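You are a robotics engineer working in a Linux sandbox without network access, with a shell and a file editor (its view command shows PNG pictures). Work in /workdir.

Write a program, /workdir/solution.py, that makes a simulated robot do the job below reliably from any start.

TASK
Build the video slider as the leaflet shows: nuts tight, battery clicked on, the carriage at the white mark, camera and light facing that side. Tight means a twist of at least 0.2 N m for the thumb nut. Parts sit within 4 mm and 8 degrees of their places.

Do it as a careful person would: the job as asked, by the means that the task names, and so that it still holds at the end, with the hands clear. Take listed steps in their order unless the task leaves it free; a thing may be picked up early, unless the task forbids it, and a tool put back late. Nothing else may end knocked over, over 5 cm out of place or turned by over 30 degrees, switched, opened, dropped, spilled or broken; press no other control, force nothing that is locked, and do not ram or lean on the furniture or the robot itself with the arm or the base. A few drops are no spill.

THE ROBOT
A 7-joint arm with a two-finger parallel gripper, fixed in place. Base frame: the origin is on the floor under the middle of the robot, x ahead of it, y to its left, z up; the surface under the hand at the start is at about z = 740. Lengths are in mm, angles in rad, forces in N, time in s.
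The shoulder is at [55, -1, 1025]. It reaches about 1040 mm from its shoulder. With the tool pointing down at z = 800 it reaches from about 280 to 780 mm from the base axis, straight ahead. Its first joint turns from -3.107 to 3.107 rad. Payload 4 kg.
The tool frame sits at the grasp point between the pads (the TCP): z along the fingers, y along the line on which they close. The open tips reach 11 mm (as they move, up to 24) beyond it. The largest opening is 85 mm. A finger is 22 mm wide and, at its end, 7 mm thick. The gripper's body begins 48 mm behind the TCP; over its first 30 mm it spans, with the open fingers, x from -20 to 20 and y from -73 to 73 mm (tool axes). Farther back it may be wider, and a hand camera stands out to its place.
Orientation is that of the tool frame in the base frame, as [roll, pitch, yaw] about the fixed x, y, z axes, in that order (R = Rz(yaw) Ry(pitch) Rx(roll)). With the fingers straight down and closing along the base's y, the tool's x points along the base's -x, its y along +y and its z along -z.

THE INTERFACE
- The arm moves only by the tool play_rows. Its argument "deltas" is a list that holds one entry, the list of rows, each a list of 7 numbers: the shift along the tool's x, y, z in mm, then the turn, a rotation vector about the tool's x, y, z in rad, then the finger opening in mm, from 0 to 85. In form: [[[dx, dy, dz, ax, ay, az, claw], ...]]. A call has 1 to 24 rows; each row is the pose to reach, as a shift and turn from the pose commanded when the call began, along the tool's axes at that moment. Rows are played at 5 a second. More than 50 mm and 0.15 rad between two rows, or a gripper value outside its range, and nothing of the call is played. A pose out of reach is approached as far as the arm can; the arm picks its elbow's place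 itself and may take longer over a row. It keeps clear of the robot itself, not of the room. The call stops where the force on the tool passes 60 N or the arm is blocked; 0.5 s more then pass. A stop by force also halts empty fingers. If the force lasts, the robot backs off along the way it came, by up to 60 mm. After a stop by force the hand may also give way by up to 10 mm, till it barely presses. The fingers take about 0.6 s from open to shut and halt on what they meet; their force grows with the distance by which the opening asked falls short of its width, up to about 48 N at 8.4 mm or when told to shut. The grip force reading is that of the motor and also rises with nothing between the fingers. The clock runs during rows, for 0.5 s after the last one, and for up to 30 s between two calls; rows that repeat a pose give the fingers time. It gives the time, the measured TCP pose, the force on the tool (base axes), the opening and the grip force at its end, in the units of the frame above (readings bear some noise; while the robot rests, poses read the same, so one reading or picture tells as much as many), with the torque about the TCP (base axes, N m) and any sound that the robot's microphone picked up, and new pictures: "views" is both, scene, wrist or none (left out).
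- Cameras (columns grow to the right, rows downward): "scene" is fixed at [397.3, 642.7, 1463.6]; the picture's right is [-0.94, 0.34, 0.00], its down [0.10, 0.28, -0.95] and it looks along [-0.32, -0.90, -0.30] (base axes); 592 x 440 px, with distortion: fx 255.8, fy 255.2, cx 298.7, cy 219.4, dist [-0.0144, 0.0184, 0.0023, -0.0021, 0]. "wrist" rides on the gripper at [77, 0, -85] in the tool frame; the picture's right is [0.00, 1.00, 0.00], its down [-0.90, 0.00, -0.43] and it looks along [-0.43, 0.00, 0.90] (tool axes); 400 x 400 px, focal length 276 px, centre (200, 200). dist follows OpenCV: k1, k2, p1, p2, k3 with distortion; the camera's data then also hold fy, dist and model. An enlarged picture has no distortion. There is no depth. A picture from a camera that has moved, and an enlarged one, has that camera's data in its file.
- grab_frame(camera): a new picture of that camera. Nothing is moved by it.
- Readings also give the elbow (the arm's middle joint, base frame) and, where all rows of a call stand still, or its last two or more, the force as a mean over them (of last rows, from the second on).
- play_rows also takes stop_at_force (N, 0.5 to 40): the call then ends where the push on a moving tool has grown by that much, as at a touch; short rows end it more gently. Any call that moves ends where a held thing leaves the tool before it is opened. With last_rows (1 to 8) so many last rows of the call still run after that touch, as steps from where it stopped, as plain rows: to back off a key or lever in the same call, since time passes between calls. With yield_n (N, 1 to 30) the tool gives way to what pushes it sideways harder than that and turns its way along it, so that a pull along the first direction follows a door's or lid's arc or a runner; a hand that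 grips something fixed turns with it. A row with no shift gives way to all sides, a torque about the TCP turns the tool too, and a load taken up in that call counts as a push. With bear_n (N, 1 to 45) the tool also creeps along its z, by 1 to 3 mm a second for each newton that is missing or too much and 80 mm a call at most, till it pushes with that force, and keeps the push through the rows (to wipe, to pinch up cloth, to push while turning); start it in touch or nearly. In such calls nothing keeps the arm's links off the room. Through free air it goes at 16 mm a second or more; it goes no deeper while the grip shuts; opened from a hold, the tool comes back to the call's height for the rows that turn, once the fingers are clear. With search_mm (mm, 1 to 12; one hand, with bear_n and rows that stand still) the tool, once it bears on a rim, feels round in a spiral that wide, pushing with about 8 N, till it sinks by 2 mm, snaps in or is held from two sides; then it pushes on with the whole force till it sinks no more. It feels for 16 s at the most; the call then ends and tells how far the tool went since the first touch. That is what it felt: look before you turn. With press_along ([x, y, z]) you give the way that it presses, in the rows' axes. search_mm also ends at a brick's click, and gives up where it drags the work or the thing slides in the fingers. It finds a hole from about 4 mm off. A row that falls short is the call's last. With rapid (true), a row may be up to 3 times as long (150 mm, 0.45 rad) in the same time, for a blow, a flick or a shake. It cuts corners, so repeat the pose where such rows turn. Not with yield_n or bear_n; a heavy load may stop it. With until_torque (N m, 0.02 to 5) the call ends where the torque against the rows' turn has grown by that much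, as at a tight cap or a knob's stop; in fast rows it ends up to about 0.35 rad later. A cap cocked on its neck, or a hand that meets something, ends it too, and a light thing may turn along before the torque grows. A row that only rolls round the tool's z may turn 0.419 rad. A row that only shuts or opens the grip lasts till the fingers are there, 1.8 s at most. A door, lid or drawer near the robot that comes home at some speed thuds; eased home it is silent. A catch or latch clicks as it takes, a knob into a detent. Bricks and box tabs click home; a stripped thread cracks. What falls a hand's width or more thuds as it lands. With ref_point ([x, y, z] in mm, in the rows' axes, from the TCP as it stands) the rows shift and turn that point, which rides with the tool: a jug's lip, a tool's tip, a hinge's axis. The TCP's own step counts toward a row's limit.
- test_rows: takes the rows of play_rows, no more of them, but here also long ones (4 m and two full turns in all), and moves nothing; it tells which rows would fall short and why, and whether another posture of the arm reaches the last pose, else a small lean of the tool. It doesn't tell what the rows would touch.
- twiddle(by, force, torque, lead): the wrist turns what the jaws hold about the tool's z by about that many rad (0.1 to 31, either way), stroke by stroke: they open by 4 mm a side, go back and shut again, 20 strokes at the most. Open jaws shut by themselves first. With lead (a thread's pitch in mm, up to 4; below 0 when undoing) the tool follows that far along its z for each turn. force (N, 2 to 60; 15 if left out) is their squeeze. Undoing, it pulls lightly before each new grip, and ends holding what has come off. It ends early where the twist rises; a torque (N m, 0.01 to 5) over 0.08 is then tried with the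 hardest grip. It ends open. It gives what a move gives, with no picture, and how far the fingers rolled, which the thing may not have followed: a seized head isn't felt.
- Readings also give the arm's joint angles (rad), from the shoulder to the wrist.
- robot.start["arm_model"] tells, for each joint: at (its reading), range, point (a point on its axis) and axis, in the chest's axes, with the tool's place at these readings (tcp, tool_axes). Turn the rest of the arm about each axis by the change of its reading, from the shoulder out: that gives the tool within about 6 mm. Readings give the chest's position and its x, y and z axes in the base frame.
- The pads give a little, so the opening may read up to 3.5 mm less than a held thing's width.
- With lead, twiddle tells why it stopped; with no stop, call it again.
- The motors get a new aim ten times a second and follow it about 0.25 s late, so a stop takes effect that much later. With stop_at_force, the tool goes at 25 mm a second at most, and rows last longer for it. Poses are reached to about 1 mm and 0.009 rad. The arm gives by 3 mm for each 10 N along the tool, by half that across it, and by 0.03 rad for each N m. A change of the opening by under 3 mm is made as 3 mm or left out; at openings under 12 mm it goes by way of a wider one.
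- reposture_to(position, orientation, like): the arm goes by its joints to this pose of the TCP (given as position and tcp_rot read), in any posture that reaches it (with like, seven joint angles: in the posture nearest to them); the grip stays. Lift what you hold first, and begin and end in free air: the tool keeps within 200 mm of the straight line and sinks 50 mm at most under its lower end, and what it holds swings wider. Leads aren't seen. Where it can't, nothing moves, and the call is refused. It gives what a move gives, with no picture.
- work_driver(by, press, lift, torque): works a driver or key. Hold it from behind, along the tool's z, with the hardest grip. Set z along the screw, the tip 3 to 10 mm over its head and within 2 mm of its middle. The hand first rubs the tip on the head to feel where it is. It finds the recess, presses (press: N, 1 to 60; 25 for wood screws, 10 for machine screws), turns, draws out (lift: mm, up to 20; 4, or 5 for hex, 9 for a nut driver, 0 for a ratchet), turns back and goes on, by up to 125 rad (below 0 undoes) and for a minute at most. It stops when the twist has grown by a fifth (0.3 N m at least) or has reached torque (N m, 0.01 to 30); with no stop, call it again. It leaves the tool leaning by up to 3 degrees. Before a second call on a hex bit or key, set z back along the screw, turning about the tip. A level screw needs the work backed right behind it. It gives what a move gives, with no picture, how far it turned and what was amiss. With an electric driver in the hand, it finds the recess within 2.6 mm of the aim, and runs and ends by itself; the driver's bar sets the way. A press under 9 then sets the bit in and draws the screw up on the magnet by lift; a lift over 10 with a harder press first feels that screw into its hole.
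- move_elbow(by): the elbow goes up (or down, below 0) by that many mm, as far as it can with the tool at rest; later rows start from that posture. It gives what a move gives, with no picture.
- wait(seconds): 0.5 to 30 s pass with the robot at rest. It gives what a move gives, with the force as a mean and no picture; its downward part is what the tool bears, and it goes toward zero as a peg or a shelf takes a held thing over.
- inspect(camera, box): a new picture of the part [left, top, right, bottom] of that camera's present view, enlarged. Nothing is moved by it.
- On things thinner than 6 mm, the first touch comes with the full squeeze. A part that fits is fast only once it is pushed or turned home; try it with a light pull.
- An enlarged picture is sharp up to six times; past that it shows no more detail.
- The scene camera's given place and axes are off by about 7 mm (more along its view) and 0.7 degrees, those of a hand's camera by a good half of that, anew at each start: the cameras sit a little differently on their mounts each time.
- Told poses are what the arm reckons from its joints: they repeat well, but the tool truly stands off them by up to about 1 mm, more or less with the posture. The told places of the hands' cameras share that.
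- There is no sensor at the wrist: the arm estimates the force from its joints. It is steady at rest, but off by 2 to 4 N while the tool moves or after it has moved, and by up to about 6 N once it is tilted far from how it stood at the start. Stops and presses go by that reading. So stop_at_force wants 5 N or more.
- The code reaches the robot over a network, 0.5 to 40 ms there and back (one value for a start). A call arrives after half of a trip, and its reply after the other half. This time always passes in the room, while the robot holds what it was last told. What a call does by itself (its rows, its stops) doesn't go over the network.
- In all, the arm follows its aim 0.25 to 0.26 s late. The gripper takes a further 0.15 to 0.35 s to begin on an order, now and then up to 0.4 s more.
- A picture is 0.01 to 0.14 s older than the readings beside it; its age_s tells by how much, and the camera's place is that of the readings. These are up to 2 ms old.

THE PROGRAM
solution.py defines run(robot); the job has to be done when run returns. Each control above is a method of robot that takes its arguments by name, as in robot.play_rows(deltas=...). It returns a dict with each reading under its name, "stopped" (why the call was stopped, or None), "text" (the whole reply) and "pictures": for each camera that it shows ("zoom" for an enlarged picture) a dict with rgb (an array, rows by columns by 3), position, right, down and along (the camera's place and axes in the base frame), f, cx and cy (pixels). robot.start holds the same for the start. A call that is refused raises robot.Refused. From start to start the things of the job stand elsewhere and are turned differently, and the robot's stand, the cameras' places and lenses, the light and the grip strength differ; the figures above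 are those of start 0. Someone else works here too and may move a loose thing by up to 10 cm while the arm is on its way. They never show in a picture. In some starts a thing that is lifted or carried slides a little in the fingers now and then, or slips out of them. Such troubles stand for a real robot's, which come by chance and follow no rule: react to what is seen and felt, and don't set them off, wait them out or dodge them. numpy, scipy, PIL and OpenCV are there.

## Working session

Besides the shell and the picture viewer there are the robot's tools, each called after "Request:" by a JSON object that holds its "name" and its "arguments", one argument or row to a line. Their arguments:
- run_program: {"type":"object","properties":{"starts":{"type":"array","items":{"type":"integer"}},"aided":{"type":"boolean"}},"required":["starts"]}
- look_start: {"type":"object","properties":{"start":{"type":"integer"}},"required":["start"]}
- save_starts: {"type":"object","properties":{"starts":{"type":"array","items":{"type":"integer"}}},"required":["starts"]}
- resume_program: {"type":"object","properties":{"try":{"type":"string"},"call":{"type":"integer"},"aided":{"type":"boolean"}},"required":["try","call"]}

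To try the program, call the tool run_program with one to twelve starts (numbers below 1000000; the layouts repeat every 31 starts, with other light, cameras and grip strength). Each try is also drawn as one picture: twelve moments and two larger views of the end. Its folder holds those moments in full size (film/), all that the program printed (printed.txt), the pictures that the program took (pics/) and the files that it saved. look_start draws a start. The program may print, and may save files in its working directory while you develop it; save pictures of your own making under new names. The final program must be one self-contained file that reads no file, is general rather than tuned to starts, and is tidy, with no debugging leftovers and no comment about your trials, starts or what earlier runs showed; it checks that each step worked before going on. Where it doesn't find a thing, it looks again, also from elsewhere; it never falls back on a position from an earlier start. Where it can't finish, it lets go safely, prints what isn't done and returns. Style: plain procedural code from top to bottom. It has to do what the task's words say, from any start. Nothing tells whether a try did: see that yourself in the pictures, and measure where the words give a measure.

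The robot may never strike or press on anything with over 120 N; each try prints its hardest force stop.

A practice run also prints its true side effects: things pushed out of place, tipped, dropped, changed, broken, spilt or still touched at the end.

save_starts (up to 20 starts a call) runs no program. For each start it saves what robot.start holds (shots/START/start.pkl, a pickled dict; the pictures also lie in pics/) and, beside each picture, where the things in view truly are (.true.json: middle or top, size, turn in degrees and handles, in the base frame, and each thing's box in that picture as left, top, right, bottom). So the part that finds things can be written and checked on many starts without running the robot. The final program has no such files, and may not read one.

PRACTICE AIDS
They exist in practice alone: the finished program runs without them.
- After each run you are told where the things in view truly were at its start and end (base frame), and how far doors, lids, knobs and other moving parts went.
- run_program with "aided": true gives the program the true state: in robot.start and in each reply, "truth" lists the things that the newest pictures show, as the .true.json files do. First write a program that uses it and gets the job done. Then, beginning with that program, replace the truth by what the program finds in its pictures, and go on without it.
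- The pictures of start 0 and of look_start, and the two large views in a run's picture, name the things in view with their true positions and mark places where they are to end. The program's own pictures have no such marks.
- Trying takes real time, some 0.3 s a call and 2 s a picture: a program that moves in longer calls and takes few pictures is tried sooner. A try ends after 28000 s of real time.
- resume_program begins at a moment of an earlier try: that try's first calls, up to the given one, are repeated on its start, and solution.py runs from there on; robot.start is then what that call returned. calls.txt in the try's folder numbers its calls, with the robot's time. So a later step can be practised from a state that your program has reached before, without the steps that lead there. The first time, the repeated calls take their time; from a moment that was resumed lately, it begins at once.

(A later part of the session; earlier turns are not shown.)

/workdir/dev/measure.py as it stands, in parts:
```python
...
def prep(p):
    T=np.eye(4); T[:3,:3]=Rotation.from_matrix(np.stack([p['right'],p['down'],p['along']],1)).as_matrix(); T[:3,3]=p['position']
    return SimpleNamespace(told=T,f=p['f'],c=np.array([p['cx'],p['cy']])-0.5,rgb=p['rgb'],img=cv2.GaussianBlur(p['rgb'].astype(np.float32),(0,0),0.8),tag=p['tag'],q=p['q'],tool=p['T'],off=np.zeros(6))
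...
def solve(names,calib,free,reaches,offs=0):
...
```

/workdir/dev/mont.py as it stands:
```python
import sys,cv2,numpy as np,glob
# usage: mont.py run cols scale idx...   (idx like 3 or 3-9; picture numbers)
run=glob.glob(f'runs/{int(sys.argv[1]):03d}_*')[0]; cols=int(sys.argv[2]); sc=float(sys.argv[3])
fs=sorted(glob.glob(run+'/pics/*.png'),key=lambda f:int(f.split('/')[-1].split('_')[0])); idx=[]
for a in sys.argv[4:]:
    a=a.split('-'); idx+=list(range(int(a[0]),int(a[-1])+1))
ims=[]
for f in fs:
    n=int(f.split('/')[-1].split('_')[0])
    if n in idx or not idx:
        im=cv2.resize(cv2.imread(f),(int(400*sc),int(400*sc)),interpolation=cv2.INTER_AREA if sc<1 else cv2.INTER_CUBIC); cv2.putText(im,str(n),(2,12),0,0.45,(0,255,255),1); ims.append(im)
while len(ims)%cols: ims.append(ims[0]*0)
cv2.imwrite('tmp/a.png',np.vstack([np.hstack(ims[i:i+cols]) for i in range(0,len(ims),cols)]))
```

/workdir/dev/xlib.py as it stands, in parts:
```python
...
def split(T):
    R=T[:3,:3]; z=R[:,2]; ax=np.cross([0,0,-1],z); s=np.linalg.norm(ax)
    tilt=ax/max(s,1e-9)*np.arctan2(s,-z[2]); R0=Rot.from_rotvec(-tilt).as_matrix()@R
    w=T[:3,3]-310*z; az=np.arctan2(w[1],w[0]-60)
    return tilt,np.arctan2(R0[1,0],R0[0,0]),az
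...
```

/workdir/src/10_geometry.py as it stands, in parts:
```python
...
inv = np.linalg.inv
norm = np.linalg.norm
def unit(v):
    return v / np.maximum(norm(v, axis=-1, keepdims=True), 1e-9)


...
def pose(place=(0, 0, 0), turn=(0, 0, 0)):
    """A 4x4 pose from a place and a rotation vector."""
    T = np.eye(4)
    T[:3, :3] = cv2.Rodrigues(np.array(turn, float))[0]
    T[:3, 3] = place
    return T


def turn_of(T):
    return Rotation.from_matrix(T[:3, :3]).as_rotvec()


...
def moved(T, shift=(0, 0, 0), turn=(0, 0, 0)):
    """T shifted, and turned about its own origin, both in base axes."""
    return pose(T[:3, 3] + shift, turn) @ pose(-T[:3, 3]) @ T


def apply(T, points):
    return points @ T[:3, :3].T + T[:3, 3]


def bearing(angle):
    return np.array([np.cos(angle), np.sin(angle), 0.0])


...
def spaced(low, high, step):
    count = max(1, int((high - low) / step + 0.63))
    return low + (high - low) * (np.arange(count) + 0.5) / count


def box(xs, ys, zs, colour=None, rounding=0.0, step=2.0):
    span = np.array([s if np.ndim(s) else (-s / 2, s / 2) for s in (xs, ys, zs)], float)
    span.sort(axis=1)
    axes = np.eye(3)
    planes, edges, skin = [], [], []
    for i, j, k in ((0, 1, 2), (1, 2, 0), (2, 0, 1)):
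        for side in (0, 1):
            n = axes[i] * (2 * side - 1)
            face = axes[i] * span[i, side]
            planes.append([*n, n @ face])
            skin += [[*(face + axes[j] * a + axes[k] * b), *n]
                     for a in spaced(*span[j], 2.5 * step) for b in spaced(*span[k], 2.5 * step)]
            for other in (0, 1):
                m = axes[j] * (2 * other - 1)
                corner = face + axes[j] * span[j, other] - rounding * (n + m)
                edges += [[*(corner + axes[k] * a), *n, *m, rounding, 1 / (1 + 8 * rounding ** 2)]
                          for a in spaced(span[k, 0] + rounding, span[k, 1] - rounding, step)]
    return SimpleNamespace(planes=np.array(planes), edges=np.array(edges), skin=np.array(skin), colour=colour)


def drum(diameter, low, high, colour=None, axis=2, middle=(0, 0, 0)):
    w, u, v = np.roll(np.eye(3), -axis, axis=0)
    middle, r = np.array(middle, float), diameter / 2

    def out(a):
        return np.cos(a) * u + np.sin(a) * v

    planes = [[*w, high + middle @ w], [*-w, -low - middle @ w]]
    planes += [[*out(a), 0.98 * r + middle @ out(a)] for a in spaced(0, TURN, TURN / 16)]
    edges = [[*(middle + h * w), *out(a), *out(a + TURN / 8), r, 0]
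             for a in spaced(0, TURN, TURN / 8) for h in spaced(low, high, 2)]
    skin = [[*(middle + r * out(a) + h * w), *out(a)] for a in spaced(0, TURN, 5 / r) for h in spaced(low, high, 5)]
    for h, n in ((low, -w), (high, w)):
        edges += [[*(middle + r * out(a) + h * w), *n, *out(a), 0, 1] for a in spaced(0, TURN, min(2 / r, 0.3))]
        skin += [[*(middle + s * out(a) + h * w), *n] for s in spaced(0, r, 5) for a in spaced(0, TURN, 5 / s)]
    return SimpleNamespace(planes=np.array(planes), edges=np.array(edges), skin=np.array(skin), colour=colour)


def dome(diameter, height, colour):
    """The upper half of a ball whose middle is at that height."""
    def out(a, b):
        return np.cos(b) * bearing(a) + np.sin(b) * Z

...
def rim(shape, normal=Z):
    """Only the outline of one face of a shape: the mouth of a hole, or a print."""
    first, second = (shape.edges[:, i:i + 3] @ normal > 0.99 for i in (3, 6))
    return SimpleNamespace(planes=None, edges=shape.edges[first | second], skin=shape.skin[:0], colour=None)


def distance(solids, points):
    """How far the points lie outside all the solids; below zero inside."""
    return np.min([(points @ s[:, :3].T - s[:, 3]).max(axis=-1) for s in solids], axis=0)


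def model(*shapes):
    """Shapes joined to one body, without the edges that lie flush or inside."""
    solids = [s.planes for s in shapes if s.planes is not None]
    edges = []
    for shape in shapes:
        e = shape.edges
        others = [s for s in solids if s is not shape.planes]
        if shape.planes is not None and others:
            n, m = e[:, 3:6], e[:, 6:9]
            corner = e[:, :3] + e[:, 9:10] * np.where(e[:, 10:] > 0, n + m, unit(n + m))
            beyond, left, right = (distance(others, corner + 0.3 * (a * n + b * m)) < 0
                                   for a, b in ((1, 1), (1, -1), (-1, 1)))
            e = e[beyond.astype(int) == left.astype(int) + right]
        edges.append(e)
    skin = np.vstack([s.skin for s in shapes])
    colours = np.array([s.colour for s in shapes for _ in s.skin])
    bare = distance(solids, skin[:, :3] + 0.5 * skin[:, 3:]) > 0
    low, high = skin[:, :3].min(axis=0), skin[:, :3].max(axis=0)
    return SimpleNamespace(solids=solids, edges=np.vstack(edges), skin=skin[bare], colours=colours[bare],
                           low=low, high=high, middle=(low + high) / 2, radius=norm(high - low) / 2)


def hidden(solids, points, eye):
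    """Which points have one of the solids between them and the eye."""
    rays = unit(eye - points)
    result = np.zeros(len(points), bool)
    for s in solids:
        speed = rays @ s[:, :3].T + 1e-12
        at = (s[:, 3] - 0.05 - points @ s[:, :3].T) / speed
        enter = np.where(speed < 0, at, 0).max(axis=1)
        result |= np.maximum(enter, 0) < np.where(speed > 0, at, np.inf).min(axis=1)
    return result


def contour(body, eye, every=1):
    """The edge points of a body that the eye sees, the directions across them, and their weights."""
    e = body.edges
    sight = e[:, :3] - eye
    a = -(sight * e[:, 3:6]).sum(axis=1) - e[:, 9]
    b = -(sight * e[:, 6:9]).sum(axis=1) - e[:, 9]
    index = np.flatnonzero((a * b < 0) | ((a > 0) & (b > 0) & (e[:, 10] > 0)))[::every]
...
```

View /workdir/tmp/a.png

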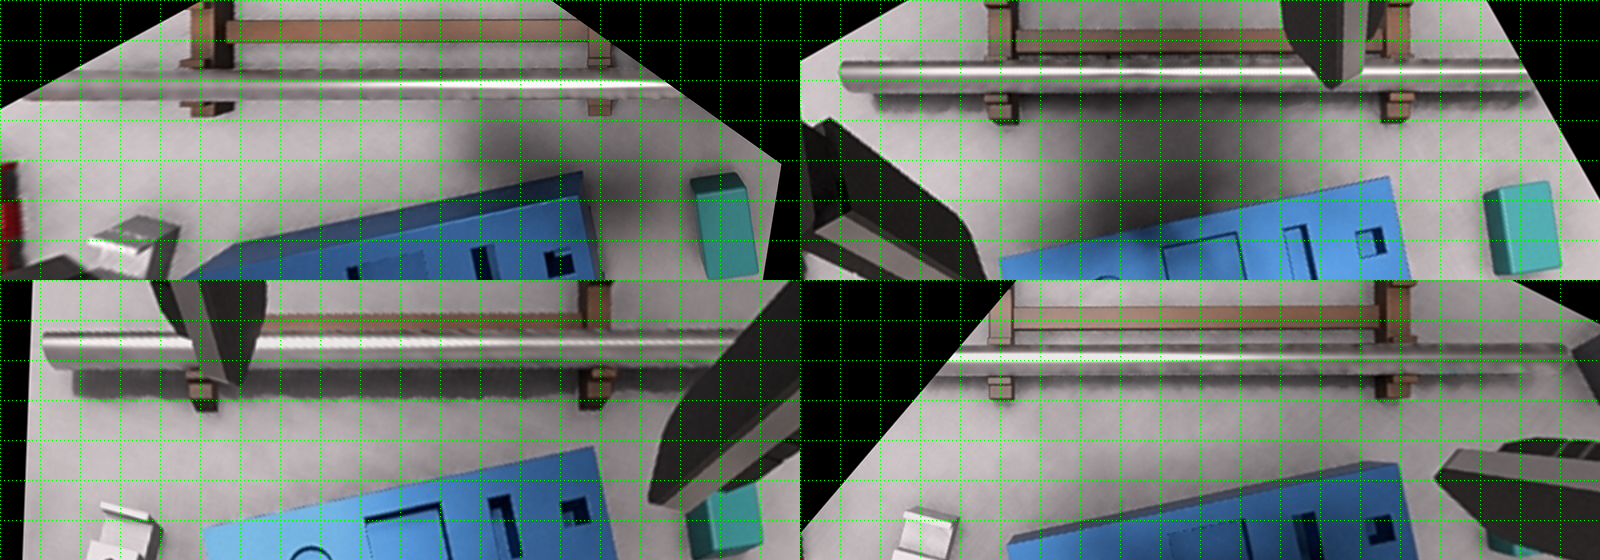

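```bash
cd /workdir
python3 - <<'E'
import re
s=open('/workdir/dev/mont.py').read()
s=s.replace("run=glob.glob(f'runs/{int(sys.argv[1]):03d}_*')[0]","a=sys.argv[1].split(':'); run=glob.glob(f'runs/{int(a[0]):03d}_'+('start'+a[1] if a[1:] else '*'))[0]")
open('/workdir/dev/mont.py','w').write(s)
s=open('/workdir/src/10_geometry.py').read()
i=s.index('def model(')
s=s[:i]+'''def model(*shapes):
    """Shapes joined to one body, without the edges that lie flush or inside."""
    solids = [s.planes for s in shapes if s.planes is not None]
    edges = []
    for shape in shapes:
        e = shape.edges
        others = [s for s in solids if s is not shape.planes]
        if shape.planes is not None and others:
            n, m = e[:, 3:6], e[:, 6:9]
            corner = e[:, :3] + e[:, 9:10] * np.where(e[:, 10:] > 0, n + m, unit(n + m))
            beyond, left, right = (distance(others, corner + 0.3 * (a * n + b * m)) < 0
                                   for a, b in ((1, 1), (1, -1), (-1, 1)))
            e = e[beyond.astype(int) == left.astype(int) + right]
        edges.append(e)
    edges = np.vstack(edges)
    skin = np.vstack([s.skin for s in shapes])
    colours = np.array([COLOURS.index(s.colour) for s in shapes for _ in s.skin])
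    bare = distance(solids, skin[:, :3] + 0.5 * skin[:, 3:]) > 0
    cloud = np.vstack([skin[bare, :3], edges[:, :3] + edges[:, 9:10] * unit(edges[:, 3:6] + edges[:, 6:9])])
    low, high = cloud.min(axis=0), cloud.max(axis=0)
    middle = (low + high) / 2
    return SimpleNamespace(solids=solids, edges=edges, skin=skin[bare], colours=colours[bare], cloud=cloud, low=low,
                           high=high, middle=middle, radius=norm(cloud - middle, axis=1).max(), templates={})


def hidden(solids, points, eye):
    """Which points have one of the solids between them and the eye."""
    rays = eye - points
    result = np.zeros(len(points), bool)
    for s in solids:
        speed = rays @ s[:, :3].T + 1e-12
        at = (s[:, 3] - 0.05 - points @ s[:, :3].T) / speed
        enter = np.where(speed < 0, at, 0).max(axis=1, initial=0)
        result |= enter < np.where(speed > 0, at, 1).min(axis=1, initial=1)
    return result


def contour(body, eye):
    """The edge points of a body that the eye sees, the directions across them, and their weights."""
    e = body.edges
    sight = eye - e[:, :3]
    a = (sight * e[:, 3:6]).sum(axis=1) - e[:, 9]
    b = (sight * e[:, 6:9]).sum(axis=1) - e[:, 9]
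    facing = (a * b < 0) | ((a > 0) & (b > 0) & (e[:, 10] > 0))
    e, a, b = e[facing], a[facing, None], b[facing, None]
    n, m, rounding, outline = e[:, 3:6], e[:, 6:9], e[:, 9:10], a * b < 0
    normal = unit(np.where(outline, abs(b) * n + abs(a) * m, n + m))
    points = e[:, :3] + rounding * normal
    sideways = np.cross(unit(np.cross(n, m)), unit(points - eye))
    across = np.where(outline, normal, unit(sideways))
    weight = np.where(outline[:, 0], 1.0, e[:, 10]) * norm(sideways, axis=1)
    seen = ~hidden(body.solids, points + 0.6 * rounding * (e[:, 10:] > 0) * unit(n + m), eye)
    return points[seen], across[seen], weight[seen]
'''
s=s.replace("def box(xs, ys, zs, colour=None, rounding=0.0, step=2.0):\n","def box(xs, ys, zs, colour='grey', rounding=0.3, step=2.0):\n    \"\"\"Each extent is a pair of bounds, or a width that is centred on zero.\"\"\"\n").replace("def drum(diameter, low, high, colour=None,","def drum(diameter, low, high, colour='grey',")
open('/workdir/src/10_geometry.py','w').write(s)
E
cat > src/00_head.py <<'E'
"""Builds the video slider that the leaflet shows.

Every part has a small model of boxes and drums. The hand camera finds the parts
by fitting the models' edges to its pictures. Each part is then gripped, measured
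again in the fingers and over its seat, set in, and looked at once more.
Lengths are in mm, angles in rad, forces in N. Poses are 4x4 matrices.
"""
from functools import lru_cache
from types import SimpleNamespace

import cv2
import numpy as np
from scipy.spatial import ConvexHull
from scipy.spatial.transform import Rotation

TURN = 2 * np.pi
BENCH = 740.0

# Hue ranges in degrees; the other colours are shades of grey.
HUES = {'red': (-22, 11), 'wood': (5, 38), 'orange': (17, 40), 'yellow': (30, 64), 'lime': (62, 105),
        'teal': (160, 195), 'blue': (195, 232), 'purple': (250, 295)}
COLOURS = [*HUES, 'grey', 'dark', 'white']

state = SimpleNamespace()


class Trouble(Exception):
    """A step did not work as it should."""

E
cat > src/20_parts.py <<'E'


# ---------------------------------------------------------------- the parts
# A part's origin is under its middle, with z up as it sits in the slider.
# The base's x runs along the rods, and its white mark is on the -y side.

SIDES = (1, -1)
STUD_X = 159.2
ROD_Y = 18.0


def spins(count, axis=Z, flip_at=None):
    """The poses in which a part looks the same: turns about an axis, and perhaps end for end."""
    result = [pose(turn=axis * TURN * k / count) for k in range(count)]
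    if flip_at is not None:
        result += [T @ pose(2 * flip_at * axis, np.roll(axis, 1) * np.pi) for T in result]
    return result


def grip(middle, across, width, half, cost=0.0):
    """Two opposite faces to hold: their middle, the way across, the width, and their half extents."""
    return SimpleNamespace(middle=np.array(middle, float), across=across, width=width,
                           half=np.array(half, float), cost=cost)


def kind(body, alike, grips=(), count=1, heights=(0.0,), squeeze=6.0):
    """The heights are those over the bench at which the origin of a loose, upright one may be."""
    return SimpleNamespace(body=body, alike=alike, grips=grips, count=count, heights=heights, squeeze=squeeze)


def grooved(length, slab, ribs, colour):
    """A slab with three ribs, between which the two rods lie."""
    return [box(length, 58.8, slab, colour), box(length, 20, ribs, colour),
            *(box(length, (26.1 * s, 29.4 * s), ribs, colour) for s in SIDES)]


def pocket(x, length, width, top, y=0.0):
    return rim(box((x - length / 2, x + length / 2), (y - width / 2, y + width / 2), (0, top), rounding=0))


KINDS = {
    'base': kind(
        model(box(356, 80, (0, 11.8), 'dark', 0.8, 3), pocket(0, 12.2, 14.4, 12, y=-33.1),
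              *(box((172.2 * s, 178 * s), 60, (11.8, 37.6), 'dark', 0.5) for s in SIDES),
              *(drum(6, 11.8, 61, middle=(STUD_X * s, 0, 0)) for s in SIDES)),
        spins(1)),
    'carriage': kind(
        model(*grooved(190, (6, 25.4), (0, 6), 'blue'), pocket(0, 37, 37, 25.4), pocket(46, 11, 30.8, 25.4),
              *(pocket(80 * s, 12.9, 12.9, 25.4) for s in SIDES), rim(drum(21.3, 0, 25.4, middle=(-48, 0, 0)))),
        spins(1), [grip((0, 0, 13), Y, 58.8, (90, 0, 12.4))], squeeze=9),
    'saddle': kind(
        model(*grooved(24, (0, 12.7), (12.7, 19.5), 'grey'), rim(drum(7.3, 0, 19.5)), rim(drum(7.3, 0, 19.5), -Z)),
        spins(2), [grip((0, 0, 10), Y, 58.8, (12, 0, 9.5)), grip((0, 0, 9), X, 24, (0, 29, 9), 3)], 2),
    'clamp': kind(
        model(*grooved(24, (6.4, 15.5), (0, 6.4), 'red'), rim(drum(7.5, 0, 15.5)), rim(drum(7.5, 0, 15.5), -Z)),
        spins(2), [grip((0, 0, 8), Y, 58.8, (12, 0, 7.5)), grip((0, 0, 9), X, 24, (0, 29, 6.5), 1)], 2),
    'rod': kind(
        model(drum(15, -171, 171, axis=0)),
        spins(24, X, 0), [grip((0, 0, 0), Y, 15, (170, 0, 0.5))], 2, (7.5, 19.3), 9),
    'nut': kind(
        model(drum(26.1, 4.6, 15.7, 'dark'), drum(16, 0, 4.6, 'dark'), rim(drum(7.8, 0, 15.7))),
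        spins(24), [grip((0, 0, 10), Y, 26, (0.5, 0, 5.7))], 2),
    'drive': kind(
        model(box(10, 30, (0, 52), 'purple', 2)),
        spins(2, flip_at=26), [grip((0, 0, 26), X, 10, (0, 15, 26)), grip((0, 0, 26), Y, 30, (5, 0, 26), 0.2)]),
    'riser': kind(
        model(box(36, 36, (0, 24), 'yellow', 1.5), box(12, 12, (24, 32), 'grey', 0.6)),
        spins(4), [grip((0, 0, 12), Y, 36, (18, 0, 12))]),
    'level': kind(
        model(drum(20, 0.3, 15.8, 'lime'), rim(drum(4.7, 0, 15.8))),
        spins(24), [grip((0, 0, 8), Y, 20, (0.5, 0, 7.8))]),
    'post': kind(
        model(box(12, 12, (0, 70), 'grey', 0.7)),
        spins(4, flip_at=35), [grip((0, 0, 56), Y, 12, (6, 0, 14))], 2, (4.7,)),
    'camera': kind(
        model(box(58, 36, (0, 43.6), 'white'), drum(28.5, -30.7, -18, 'dark', 1, (0, 0, 23.7)),
              *(box((22.9 * s, 25.4 * s), 24, (43.6, 47.5), 'white') for s in SIDES)),
        spins(1), [grip((0, 0, 26), X, 58, (0, 18, 17.6)), grip((0, 0, 22), Z, 43.6, (20, 18, 0), 3)]),
    'light': kind(
        model(box(46, 26, (0, 43.8)), box(46, (-20.5, -13), (0, 5.8)),
              *(box((19.8 * s, 23 * s), (-17.4, -13), (5.8, 43.8)) for s in SIDES),
              *(box((16.1 * s, 23 * s), (-20.5, -17.4), (5.8, 43.8)) for s in SIDES)),
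        spins(1), [grip((0, -1, 26), X, 46, (0, 14, 17.8)), grip((0, 0, 28), Y, 26, (14, 0, 15.8), 0.6),
                   grip((0, 0, 22), Z, 43.8, (23, 13, 0), 3)]),
    'microphone': kind(
        model(box(22, 22, (0, 21.8), 'dark'), drum(16, 21.8, 58.3), rim(drum(13, 0, 59.8))),
        spins(4), [grip((0, 0, 44), Y, 16, (0.5, 0, 15.8))]),
    'filter': kind(
        model(box(38.6, 3.2, (0, 52), 'orange', 0.5)),
        spins(2, flip_at=26), [grip((0, 0, 36), Y, 3.2, (19, 0, 16)), grip((0, 0, 36), X, 38.6, (0, 1.6, 16), 1)],
        heights=(6.0,)),
    'windscreen': kind(
        model(drum(32, 0, 29, 'yellow'), dome(31.6, 28, 'yellow')),
        spins(24), [grip((0, 0, 17), Y, 32, (0.5, 0, 12))], squeeze=2.5),
    'battery': kind(
        model(box(44, 26, (0, 18), 'teal', 2.3)),
        spins(2, flip_at=9), [grip((0, 0, 9), Y, 26, (22, 0, 9)), grip((0, 0, 9), X, 44, (0, 13, 9), 0.6),
                              grip((0, 0, 9), Z, 18, (22, 13, 0), 3)]),
    'stand': kind(
        model(box(120, 110, (0, 19.6), 'wood', step=3), pocket(-35.5, 12, 32.3, 19.6, y=-30)), spins(1)),
    'rack': kind(
        model(box(186, 12, (0, 6), 'wood'), *(box((93 * s, 105 * s), 84, (0, 12), 'wood') for s in SIDES)), spins(2)),
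    'leaflet': kind(model(box(420, (0, 297), (-2, 0), 'white', 0, 6)), spins(1), count=2),
}
LEAFLET_LEAN = pose((0, 0, 2), (1.05, 0, 0))


# ---------------------------------------------------------------- the hand

def tip_of(opening):
    """How far the finger tips reach beyond the TCP."""
    return 24.0 - 55 * (1 - np.sqrt(1 - ((opening / 2 - 5.5) / 57.15) ** 2))


@lru_cache(maxsize=None)
def hand_at(opening):
    """The hand in the tool frame: its pads, its fingers with the pads, and all of it."""
    def pair(xs, inner, outer, zs):
        return [box(xs, (inner * s, outer * s), zs, rounding=0, step=5) for s in SIDES]

    half, tip = opening / 2, tip_of(opening)
    pads = pair(22, half, half + 7.3, (tip - 37, tip))
    links = [*pair(18, half + 7.3, half + 14, (tip - 37, tip - 6)), *pair(39, half, half + 27, (tip - 50, tip - 37)),
             *pair(39, 0.8 * half, min(half + 34, 73), (tip - 60, tip - 50))]
    palm = [box(40, 124 + opening / 4, (-92, tip - 60), step=8), box(84, 84, (-170, -72), step=12),
            box((35, 105), 46, (-128, -72), step=8), box((30, 80), 98, (-175, -128), step=12),
            box(98, 98, (-365, -170), step=20)]
    return SimpleNamespace(pads=model(*pads), fingers=model(*pads, *links), rest=model(*links, *palm))


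def hand(opening):
    return hand_at(int(round(min(max(opening, 0), 85))))
E
cat > src/40_vision.py <<'E'


# ---------------------------------------------------------------- pictures

NOMINAL_MOUNT = pose((76.87, 0, -84.43), (-0.3489, -0.3489, 1.5425))


def develop(data):
    """A picture of the hand camera, with the tool's pose from both the reading and the camera's data."""
    told = pose(data['position'], Rotation.from_matrix(
        np.column_stack([data['right'], data['down'], data['along']])).as_rotvec())
    read = state.tool @ NOMINAL_MOUNT
    state.camera_gaps.append([*(read[:3, 3] - told[:3, 3]), *turn_of(read @ inv(told))])
    gap = np.mean(state.camera_gaps, axis=0)
    tool = moved(told, gap[:3], gap[3:]) @ inv(NOMINAL_MOUNT)
    tool[:3, 3] = (tool[:3, 3] + state.tool[:3, 3]) / 2
    rgb = np.asarray(data['rgb'], np.float32)
    smooth = cv2.GaussianBlur(rgb, (0, 0), 0.8)
    grain = max(1.0, float(np.median(norm(smooth[::4, 1:] - smooth[::4, :-1], axis=2))))
    return SimpleNamespace(rgb=rgb, smooth=smooth, grain=grain, tool=tool, opening=state.opening, f=data['f'],
                           centre=np.array([data['cx'], data['cy']]) - 0.5, size=len(rgb), cache={})


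def camera_of(picture):
    return picture.tool @ state.mount


def eye_of(picture):
    return camera_of(picture)[:3, 3]


def project(picture, points):
    local = apply(inv(camera_of(picture)), points)
    return local[..., :2] / np.maximum(local[..., 2:], 1) * picture.f + picture.centre


def rays_of(picture, pixels):
    flat = (pixels - picture.centre) / picture.f
    return np.concatenate([flat, np.ones_like(flat[..., :1])], axis=-1) @ camera_of(picture)[:3, :3].T


def pixel_size(picture, point):
    return norm(point - eye_of(picture)) / picture.f


def sample(image, pixels, smooth=cv2.INTER_NEAREST):
    grid = np.clip(pixels, -9, 9999).astype(np.float32).reshape(len(pixels), -1, 2)
    return cv2.remap(image, grid, None, smooth).reshape(pixels.shape[:-1] + image.shape[2:])


def open_view(picture):
    """One where the picture shows the room, zero on the fingers and at the border."""
    if 'open' not in picture.cache:
        mask = np.zeros((picture.size, picture.size), np.uint8)
        mask[3:-3, 3:-3] = 1
        fingers = hand(picture.opening).fingers
        for solid in fingers.solids:
            corners = np.array(np.meshgrid(*solid[:, 3].reshape(3, 2) * (-1, 1))).reshape(3, -1).T
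            corners += 0.6 * np.sign(corners - corners.mean(axis=0))
            outline = cv2.convexHull(project(picture, apply(picture.tool, corners)).astype(np.int32))
            cv2.fillConvexPoly(mask, outline, 0)
        picture.cache['open'] = mask
    return picture.cache['open']


def in_view(picture, points):
    return sample(open_view(picture), project(picture, points)) > 0 if len(points) else np.zeros(0, bool)


def colour_masks(picture):
    """For each pixel, one bit for each of the colours that it may have."""
    if 'colours' not in picture.cache:
        hue, saturation, value = cv2.split(cv2.cvtColor(picture.smooth / state.cast, cv2.COLOR_RGB2HSV))
        bright = np.percentile(value[::4, ::4], 85)
        vivid = saturation * value > 12
        masks = [vivid & ((hue - low) % 360 < high - low) & (saturation > {'wood': 0.1, 'orange': 0.5}.get(name, 0.22))
                 for name, (low, high) in HUES.items()]
        plain = (saturation < 0.25) | ~vivid
        masks += [plain, plain & (value < 0.72 * bright), plain & (value > 0.6 * bright)]
        picture.cache['colours'] = sum(mask.astype(np.uint16) << k for k, mask in enumerate(masks))
    return picture.cache['colours']


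def edge_field(picture, blur):
    """Edge directions as doubled angles, of length one on a clear edge, spread by that many pixels."""
    level = int(round(2 * np.log2(max(blur, 0.5))))
    if level not in picture.cache:
        blur = 2 ** (level / 2)
        image = picture.smooth if blur < 2 else cv2.GaussianBlur(picture.rgb, (0, 0), blur / 2)
        gx, gy = (cv2.Scharr(image, cv2.CV_32F, *d, scale=max(blur / 2, 1) / 32) for d in ((1, 0), (0, 1)))
        xx, yy, xy = (gx * gx).sum(axis=2), (gy * gy).sum(axis=2), (gx * gy).sum(axis=2)
        mask = open_view(picture).astype(np.float32)
        gain = mask / (xx + yy + (3 + 1.5 * picture.grain) ** 2)
        field = cv2.GaussianBlur(np.dstack([(xx - yy) * gain, 2 * xy * gain]), (0, 0), blur)
        picture.cache[level] = np.dstack([field, mask]).astype(np.float16)
    return picture.cache[level].astype(np.float32)


def doubled(picture, points, across):
    """The doubled angle, in the picture, of the direction across each edge."""
    along = np.cross(across, unit(points - eye_of(picture)))
    u, v = unit(project(picture, points + along) - project(picture, points)).T
    return np.stack([v * v - u * u, -2 * u * v], axis=-1)


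# ---------------------------------------------------------------- fitting a model to pictures

def unblocked(picture, points, blockers):
    """Which points show in the picture, with the blockers (body, pose) standing in the room."""
    free, eye = in_view(picture, points), eye_of(picture)
    for body, T in blockers:
        middle = apply(T, body.middle) - eye
        near = np.flatnonzero(free & (norm(np.cross(unit(points - eye), middle), axis=1) < body.radius))
        if len(near):
            free[near] = ~hidden(body.solids, apply(inv(T), points[near]), apply(inv(T), eye))
    return free


def visible_edges(body, T, picture, blockers=()):
    points, across, weight = contour(body, apply(inv(T), eye_of(picture)))
    points, across = apply(T, points), across @ T[:3, :3].T
    free = unblocked(picture, points, blockers)
    return points[free], across[free], weight[free], weight[free].sum() / max(weight.sum(), 1e-6)


def match_edges(picture, points, across, reach):
    """How far across each model edge the picture's nearest clear edge lies, and how clear it is."""
    step = max(pixel_size(picture, points.mean(axis=0)) / 2, reach / 20)
    count = int(reach / step) + 3
    offsets = np.arange(-count, count + 1) * step
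    along = np.cross(across, unit(points - eye_of(picture)))
    profile = sum(sample(picture.smooth, project(picture, (points + side * along)[:, None] + across[:, None]
                                                 * offsets[:, None]), cv2.INTER_CUBIC) for side in (-0.6, 0, 0.6)) / 3
    slope = norm(profile[:, 2:] - profile[:, :-2], axis=2)
    inner = slope[:, 1:-1]
    peaks = (inner >= slope[:, 2:]) & (inner > slope[:, :-2])
    merit = peaks * inner / (inner + 8 + 3 * picture.grain) * np.exp(-(offsets[2:-2] / reach) ** 2)
    rows, best = np.arange(len(points)), merit.argmax(axis=1)
    before, at, after = slope[rows, best], slope[rows, best + 1], slope[rows, best + 2]
    gap = offsets[best + 2] + step * np.clip((before - after) / 2 / np.minimum(before - 2 * at + after, -1e-6), -1, 1)
    return gap, peaks.any(axis=1) * at ** 2 / (at ** 2 + (2 + 2 * picture.grain) ** 2)


def edge_terms(body, T, picture, reach, blockers=()):
    """Edge points, the directions across them, their gaps to the picture's edges, and robust weights."""
    points, across, weight, _ = visible_edges(body, T, picture, blockers)
    if not len(points):
        return points, across, weight, weight
    size = pixel_size(picture, points.mean(axis=0))
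    reach = max(reach, 2 * size)
    gap, clear = match_edges(picture, points, across, reach)
    return points, across, gap, weight * clear / (1 + (gap / (0.4 * reach)) ** 2) ** 2 / (0.3 ** 2 + size ** 2)


def fit(body, T, pictures, play, blockers=(), reaches=(3, 2, 1.5, 1, 0.7, 0.7), about=None):
    """The pose near T that fits the pictures best.

    play tells how far the pose may be off: three shifts and three turns in the frame `about`,
    which by default has the base's axes and lies in the middle of the body.
    """
    about = pose(apply(T, body.middle)) if about is None else about
    stiffness = np.diag(1 / np.square(play))
    change, start = np.zeros(6), inv(about) @ T
    for reach in reaches:
        normal, pull = stiffness.copy(), -stiffness @ change
        for picture in pictures:
            points, across, gap, weight = edge_terms(body, T, picture, reach, blockers)
            across = across @ about[:3, :3]
            slopes = np.hstack([across, np.cross(apply(inv(about), points) - change[:3], across)])
            normal += slopes.T @ (slopes * weight[:, None])
            pull += slopes.T @ (weight * gap)
        change += np.linalg.solve(normal, pull)
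        T = about @ pose(change[:3], change[3:]) @ start
    return T


def support(body, T, pictures, blockers=(), tolerance=0.4):
    """The shares of a model's visible edges and colours that the pictures bear out, and how much of it shows."""
    edges, colours, shown = np.array([0, 1e-6]), np.array([0, 1e-6]), 0.0
    for picture in pictures:
        points, across, weight, share = visible_edges(body, T, picture, blockers)
        if not len(points):
            continue
        near = max(tolerance, 1.1 * pixel_size(picture, points.mean(axis=0)))
        gap, clear = match_edges(picture, points, across, 2 * near)
        found = unit(sample(edge_field(picture, 0.7), project(picture, points + across * gap[:, None]))[:, :2])
        aligned = (found * doubled(picture, points, across)).sum(axis=1) > 0.75
        edges += weight @ (aligned * (abs(gap) < near) * np.minimum(1.5 * clear, 1)), weight.sum()
        shown += share
        eye = apply(inv(T), eye_of(picture))
        facing = (unit(eye - body.skin[:, :3]) * body.skin[:, 3:]).sum(axis=1)
        index = np.flatnonzero(facing > 0.2)[::len(facing) // 500 + 1]
        spots = apply(T, body.skin[index, :3])
        area = facing[index] * unblocked(picture, spots, blockers) * ~hidden(body.solids, body.skin[index, :3], eye)
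        colours += area @ (sample(colour_masks(picture), project(picture, spots)) >> body.colours[index] & 1), area.sum()
    return SimpleNamespace(edges=edges[0] / edges[1], colours=colours[0] / colours[1], shown=shown)


def quality(body, T, pictures, blockers=(), tolerance=0.4):
    """One number from 0 to 1 for how surely the body is there."""
    found = support(body, T, pictures, blockers, tolerance)
    return found.edges * min(1, found.colours / 0.6) * min(1, found.shown / 0.15)


# ---------------------------------------------------------------- searching for a model

def template(body, eye):
    """A few evenly spread edge points of a body, as seen from about the direction of the eye."""
    key = tuple(np.round(unit(eye - body.middle) * 8).astype(int))
    if key not in body.templates:
        points, across, weight = contour(body, body.middle + unit(np.array(key, float)) * 400)
        chosen = np.searchsorted(np.cumsum(weight), spaced(0, weight.sum(), weight.sum() / 64))
        body.templates[key] = points[chosen], across[chosen]
    return body.templates[key]


def scan(body, poses, shifts, pictures, blur):
    """Tries each pose at each shift. Gives the best score at each shift and the number of its pose."""
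    total = np.zeros((len(poses), len(shifts)), np.float32)
    count = np.full_like(total, 16)
    for picture in pictures:
        camera, centre = camera_of(picture), shifts.mean(axis=0)
        field = edge_field(picture, blur / pixel_size(picture, poses[0][:3, 3] + centre))
        lens = np.array([[picture.f, 0, picture.centre[0]], [0, picture.f, picture.centre[1]], [0, 0, 1]])
        lens = lens @ camera[:3, :3].T
        spread = (lens @ (shifts - centre).T).astype(np.float32)
        for k, T in enumerate(poses):
            points, across = template(body, (camera[:3, 3] - centre - T[:3, 3]) @ T[:3, :3])
            points = apply(T, points) + centre
            weights = np.zeros((len(points), 3, 2), np.float32)
            weights[:, :2, 0], weights[:, 2, 1] = doubled(picture, points, across @ T[:3, :3].T), 1
            u, v, depth = spread[:, :, None] + (lens @ (points - camera[:3, 3]).T).astype(np.float32)[:, None]
            depth = np.maximum(depth, 20)
            sums = cv2.remap(field, u / depth, v / depth, cv2.INTER_NEAREST).reshape(len(shifts), -1) \
                @ weights.reshape(-1, 2)
            total[k] += sums[:, 0]
            count[k] += sums[:, 1]
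    scores = total / count
    return scores.max(axis=0), scores.argmax(axis=0)


def best_pictures(pictures, points, count):
    """The pictures that show most of the points, the sharper ones first."""
    shares = [in_view(p, points).mean() for p in pictures]
    merits = [share - 0.15 * pixel_size(p, points.mean(axis=0)) for share, p in zip(shares, pictures)]
    return [pictures[k] for k in np.argsort(merits)[::-1][:count] if shares[k] > 0.2]


def promising(body, middles, pictures):
    """Which places for the body's middle have its main colour and some edges about them."""
    colour = np.bincount(body.colours).argmax()
    votes = np.zeros(len(middles))
    for picture in pictures:
        span = 2 * int(min(np.sort(body.high - body.low)[1] / 2 + 2, 60) / pixel_size(picture, middles.mean(axis=0))) + 1
        pixels = project(picture, middles)
        tinted = cv2.dilate((colour_masks(picture) >> colour & 1).astype(np.uint8), np.ones((span // 3 + 1,) * 2))
        field = edge_field(picture, 1)
        edgy = cv2.dilate((field[..., 0] ** 2 + field[..., 1] ** 2 > 0.2).astype(np.uint8), np.ones((span, span)))
        votes += sample(open_view(picture), pixels) * (sample(tinted & edgy, pixels) - 0.45)
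    return votes > 0


def search(body, poses, places, step, pictures, keep):
    """The most likely few of the poses at the places, well apart from each other."""
    found = []
    lift = np.mean([apply(T, body.middle) for T in poses], axis=0)
    blocks = np.floor((places[:, :2] - places[:, :2].min(axis=0)) / (40 * step)) @ (1, 1000)
    for block in np.unique(blocks):
        shifts = places[blocks == block]
        ring = np.array([bearing(a) * (body.radius / 2 + 15 * step) for a in spaced(0, TURN, 0.7)])
        chosen = best_pictures(pictures, np.vstack([shifts[::len(shifts) // 9 + 1], shifts.mean(axis=0) + ring]) + lift, 3)
        shifts = shifts[promising(body, shifts + lift, chosen)]
        if len(shifts):
            scores, which = scan(body, poses, shifts, chosen, step / 2)
            for _ in range(min(keep, 4)):
                best = scores.argmax()
                found.append((scores[best], moved(poses[which[best]], shifts[best])))
                scores[norm(shifts - shifts[best], axis=1) < 4 * step] = -1
    result = []
    for score, T in sorted(found, key=lambda entry: -entry[0]):
        if score > 0.12 and all(norm(apply(T, body.middle) - apply(U, body.middle)) > 3 * step for U in result):
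            result.append(T)
    return result[:keep]
E
cat > dev/off.py <<'E'
import pickle,json,glob,time,sys
for f in sorted(glob.glob('/workdir/src/*.py')): exec(compile(open(f).read(),f,'exec'))
np.set_printoptions(suppress=True,precision=2,linewidth=200)
TRUE={'slider base':'base','rod saddle':'saddle','slider rod':'rod','rod clamp':'clamp','carriage':'carriage','bubble level':'level','camera riser':'riser','mini camera':'camera','accessory post':'post','memory drive':'drive','microphone':'microphone','windscreen':'windscreen','cube light':'light'}
def load(path):
    state.camera_gaps=[]; state.mount=NOMINAL_MOUNT.copy(); state.opening=85; state.cast=np.ones(3,np.float32); out=[]; state.things={}; state.held=None
    for p in pickle.load(open(path,'rb')):
        state.tool=p['T']; q=develop(p); q.tag=p['tag']; out.append(q)
    return out
def overlay(pic,items,scale=1,blockers=()):
    im=cv2.resize(pic.rgb.astype(np.uint8)[...,::-1].copy(),None,fx=scale,fy=scale,interpolation=cv2.INTER_CUBIC)
    for body,T in items:
        P=visible_edges(body,T,pic,blockers)[0]
        if len(P):
            for u in project(pic,P): cv2.circle(im,tuple(int(((v+.5)*scale-.5)*16) for v in u),9,(0,255,0),-1,cv2.LINE_AA,4)
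    return im
def grid(ims,cols,fn='/workdir/tmp/a.png'):
    ims=list(ims)
    while len(ims)%cols: ims.append(ims[0]*0)
    cv2.imwrite(fn,np.vstack([np.hstack(ims[i:i+cols]) for i in range(0,len(ims),cols)]))
E
python3 dev/mont.py 7:8 12 0.36 1-200; python3 -c "
import time;t=time.time();exec(open('dev/off.py').read());print(time.time()-t);t=time.time();hand(30);print(time.time()-t,[round(tip_of(o),1) for o in (0,12,36,60,85)])"
```

```text
0.48874521255493164
0.014805078506469727 [np.float64(23.7), np.float64(24.0), np.float64(22.7), np.float64(18.7), np.float64(10.9)]
```

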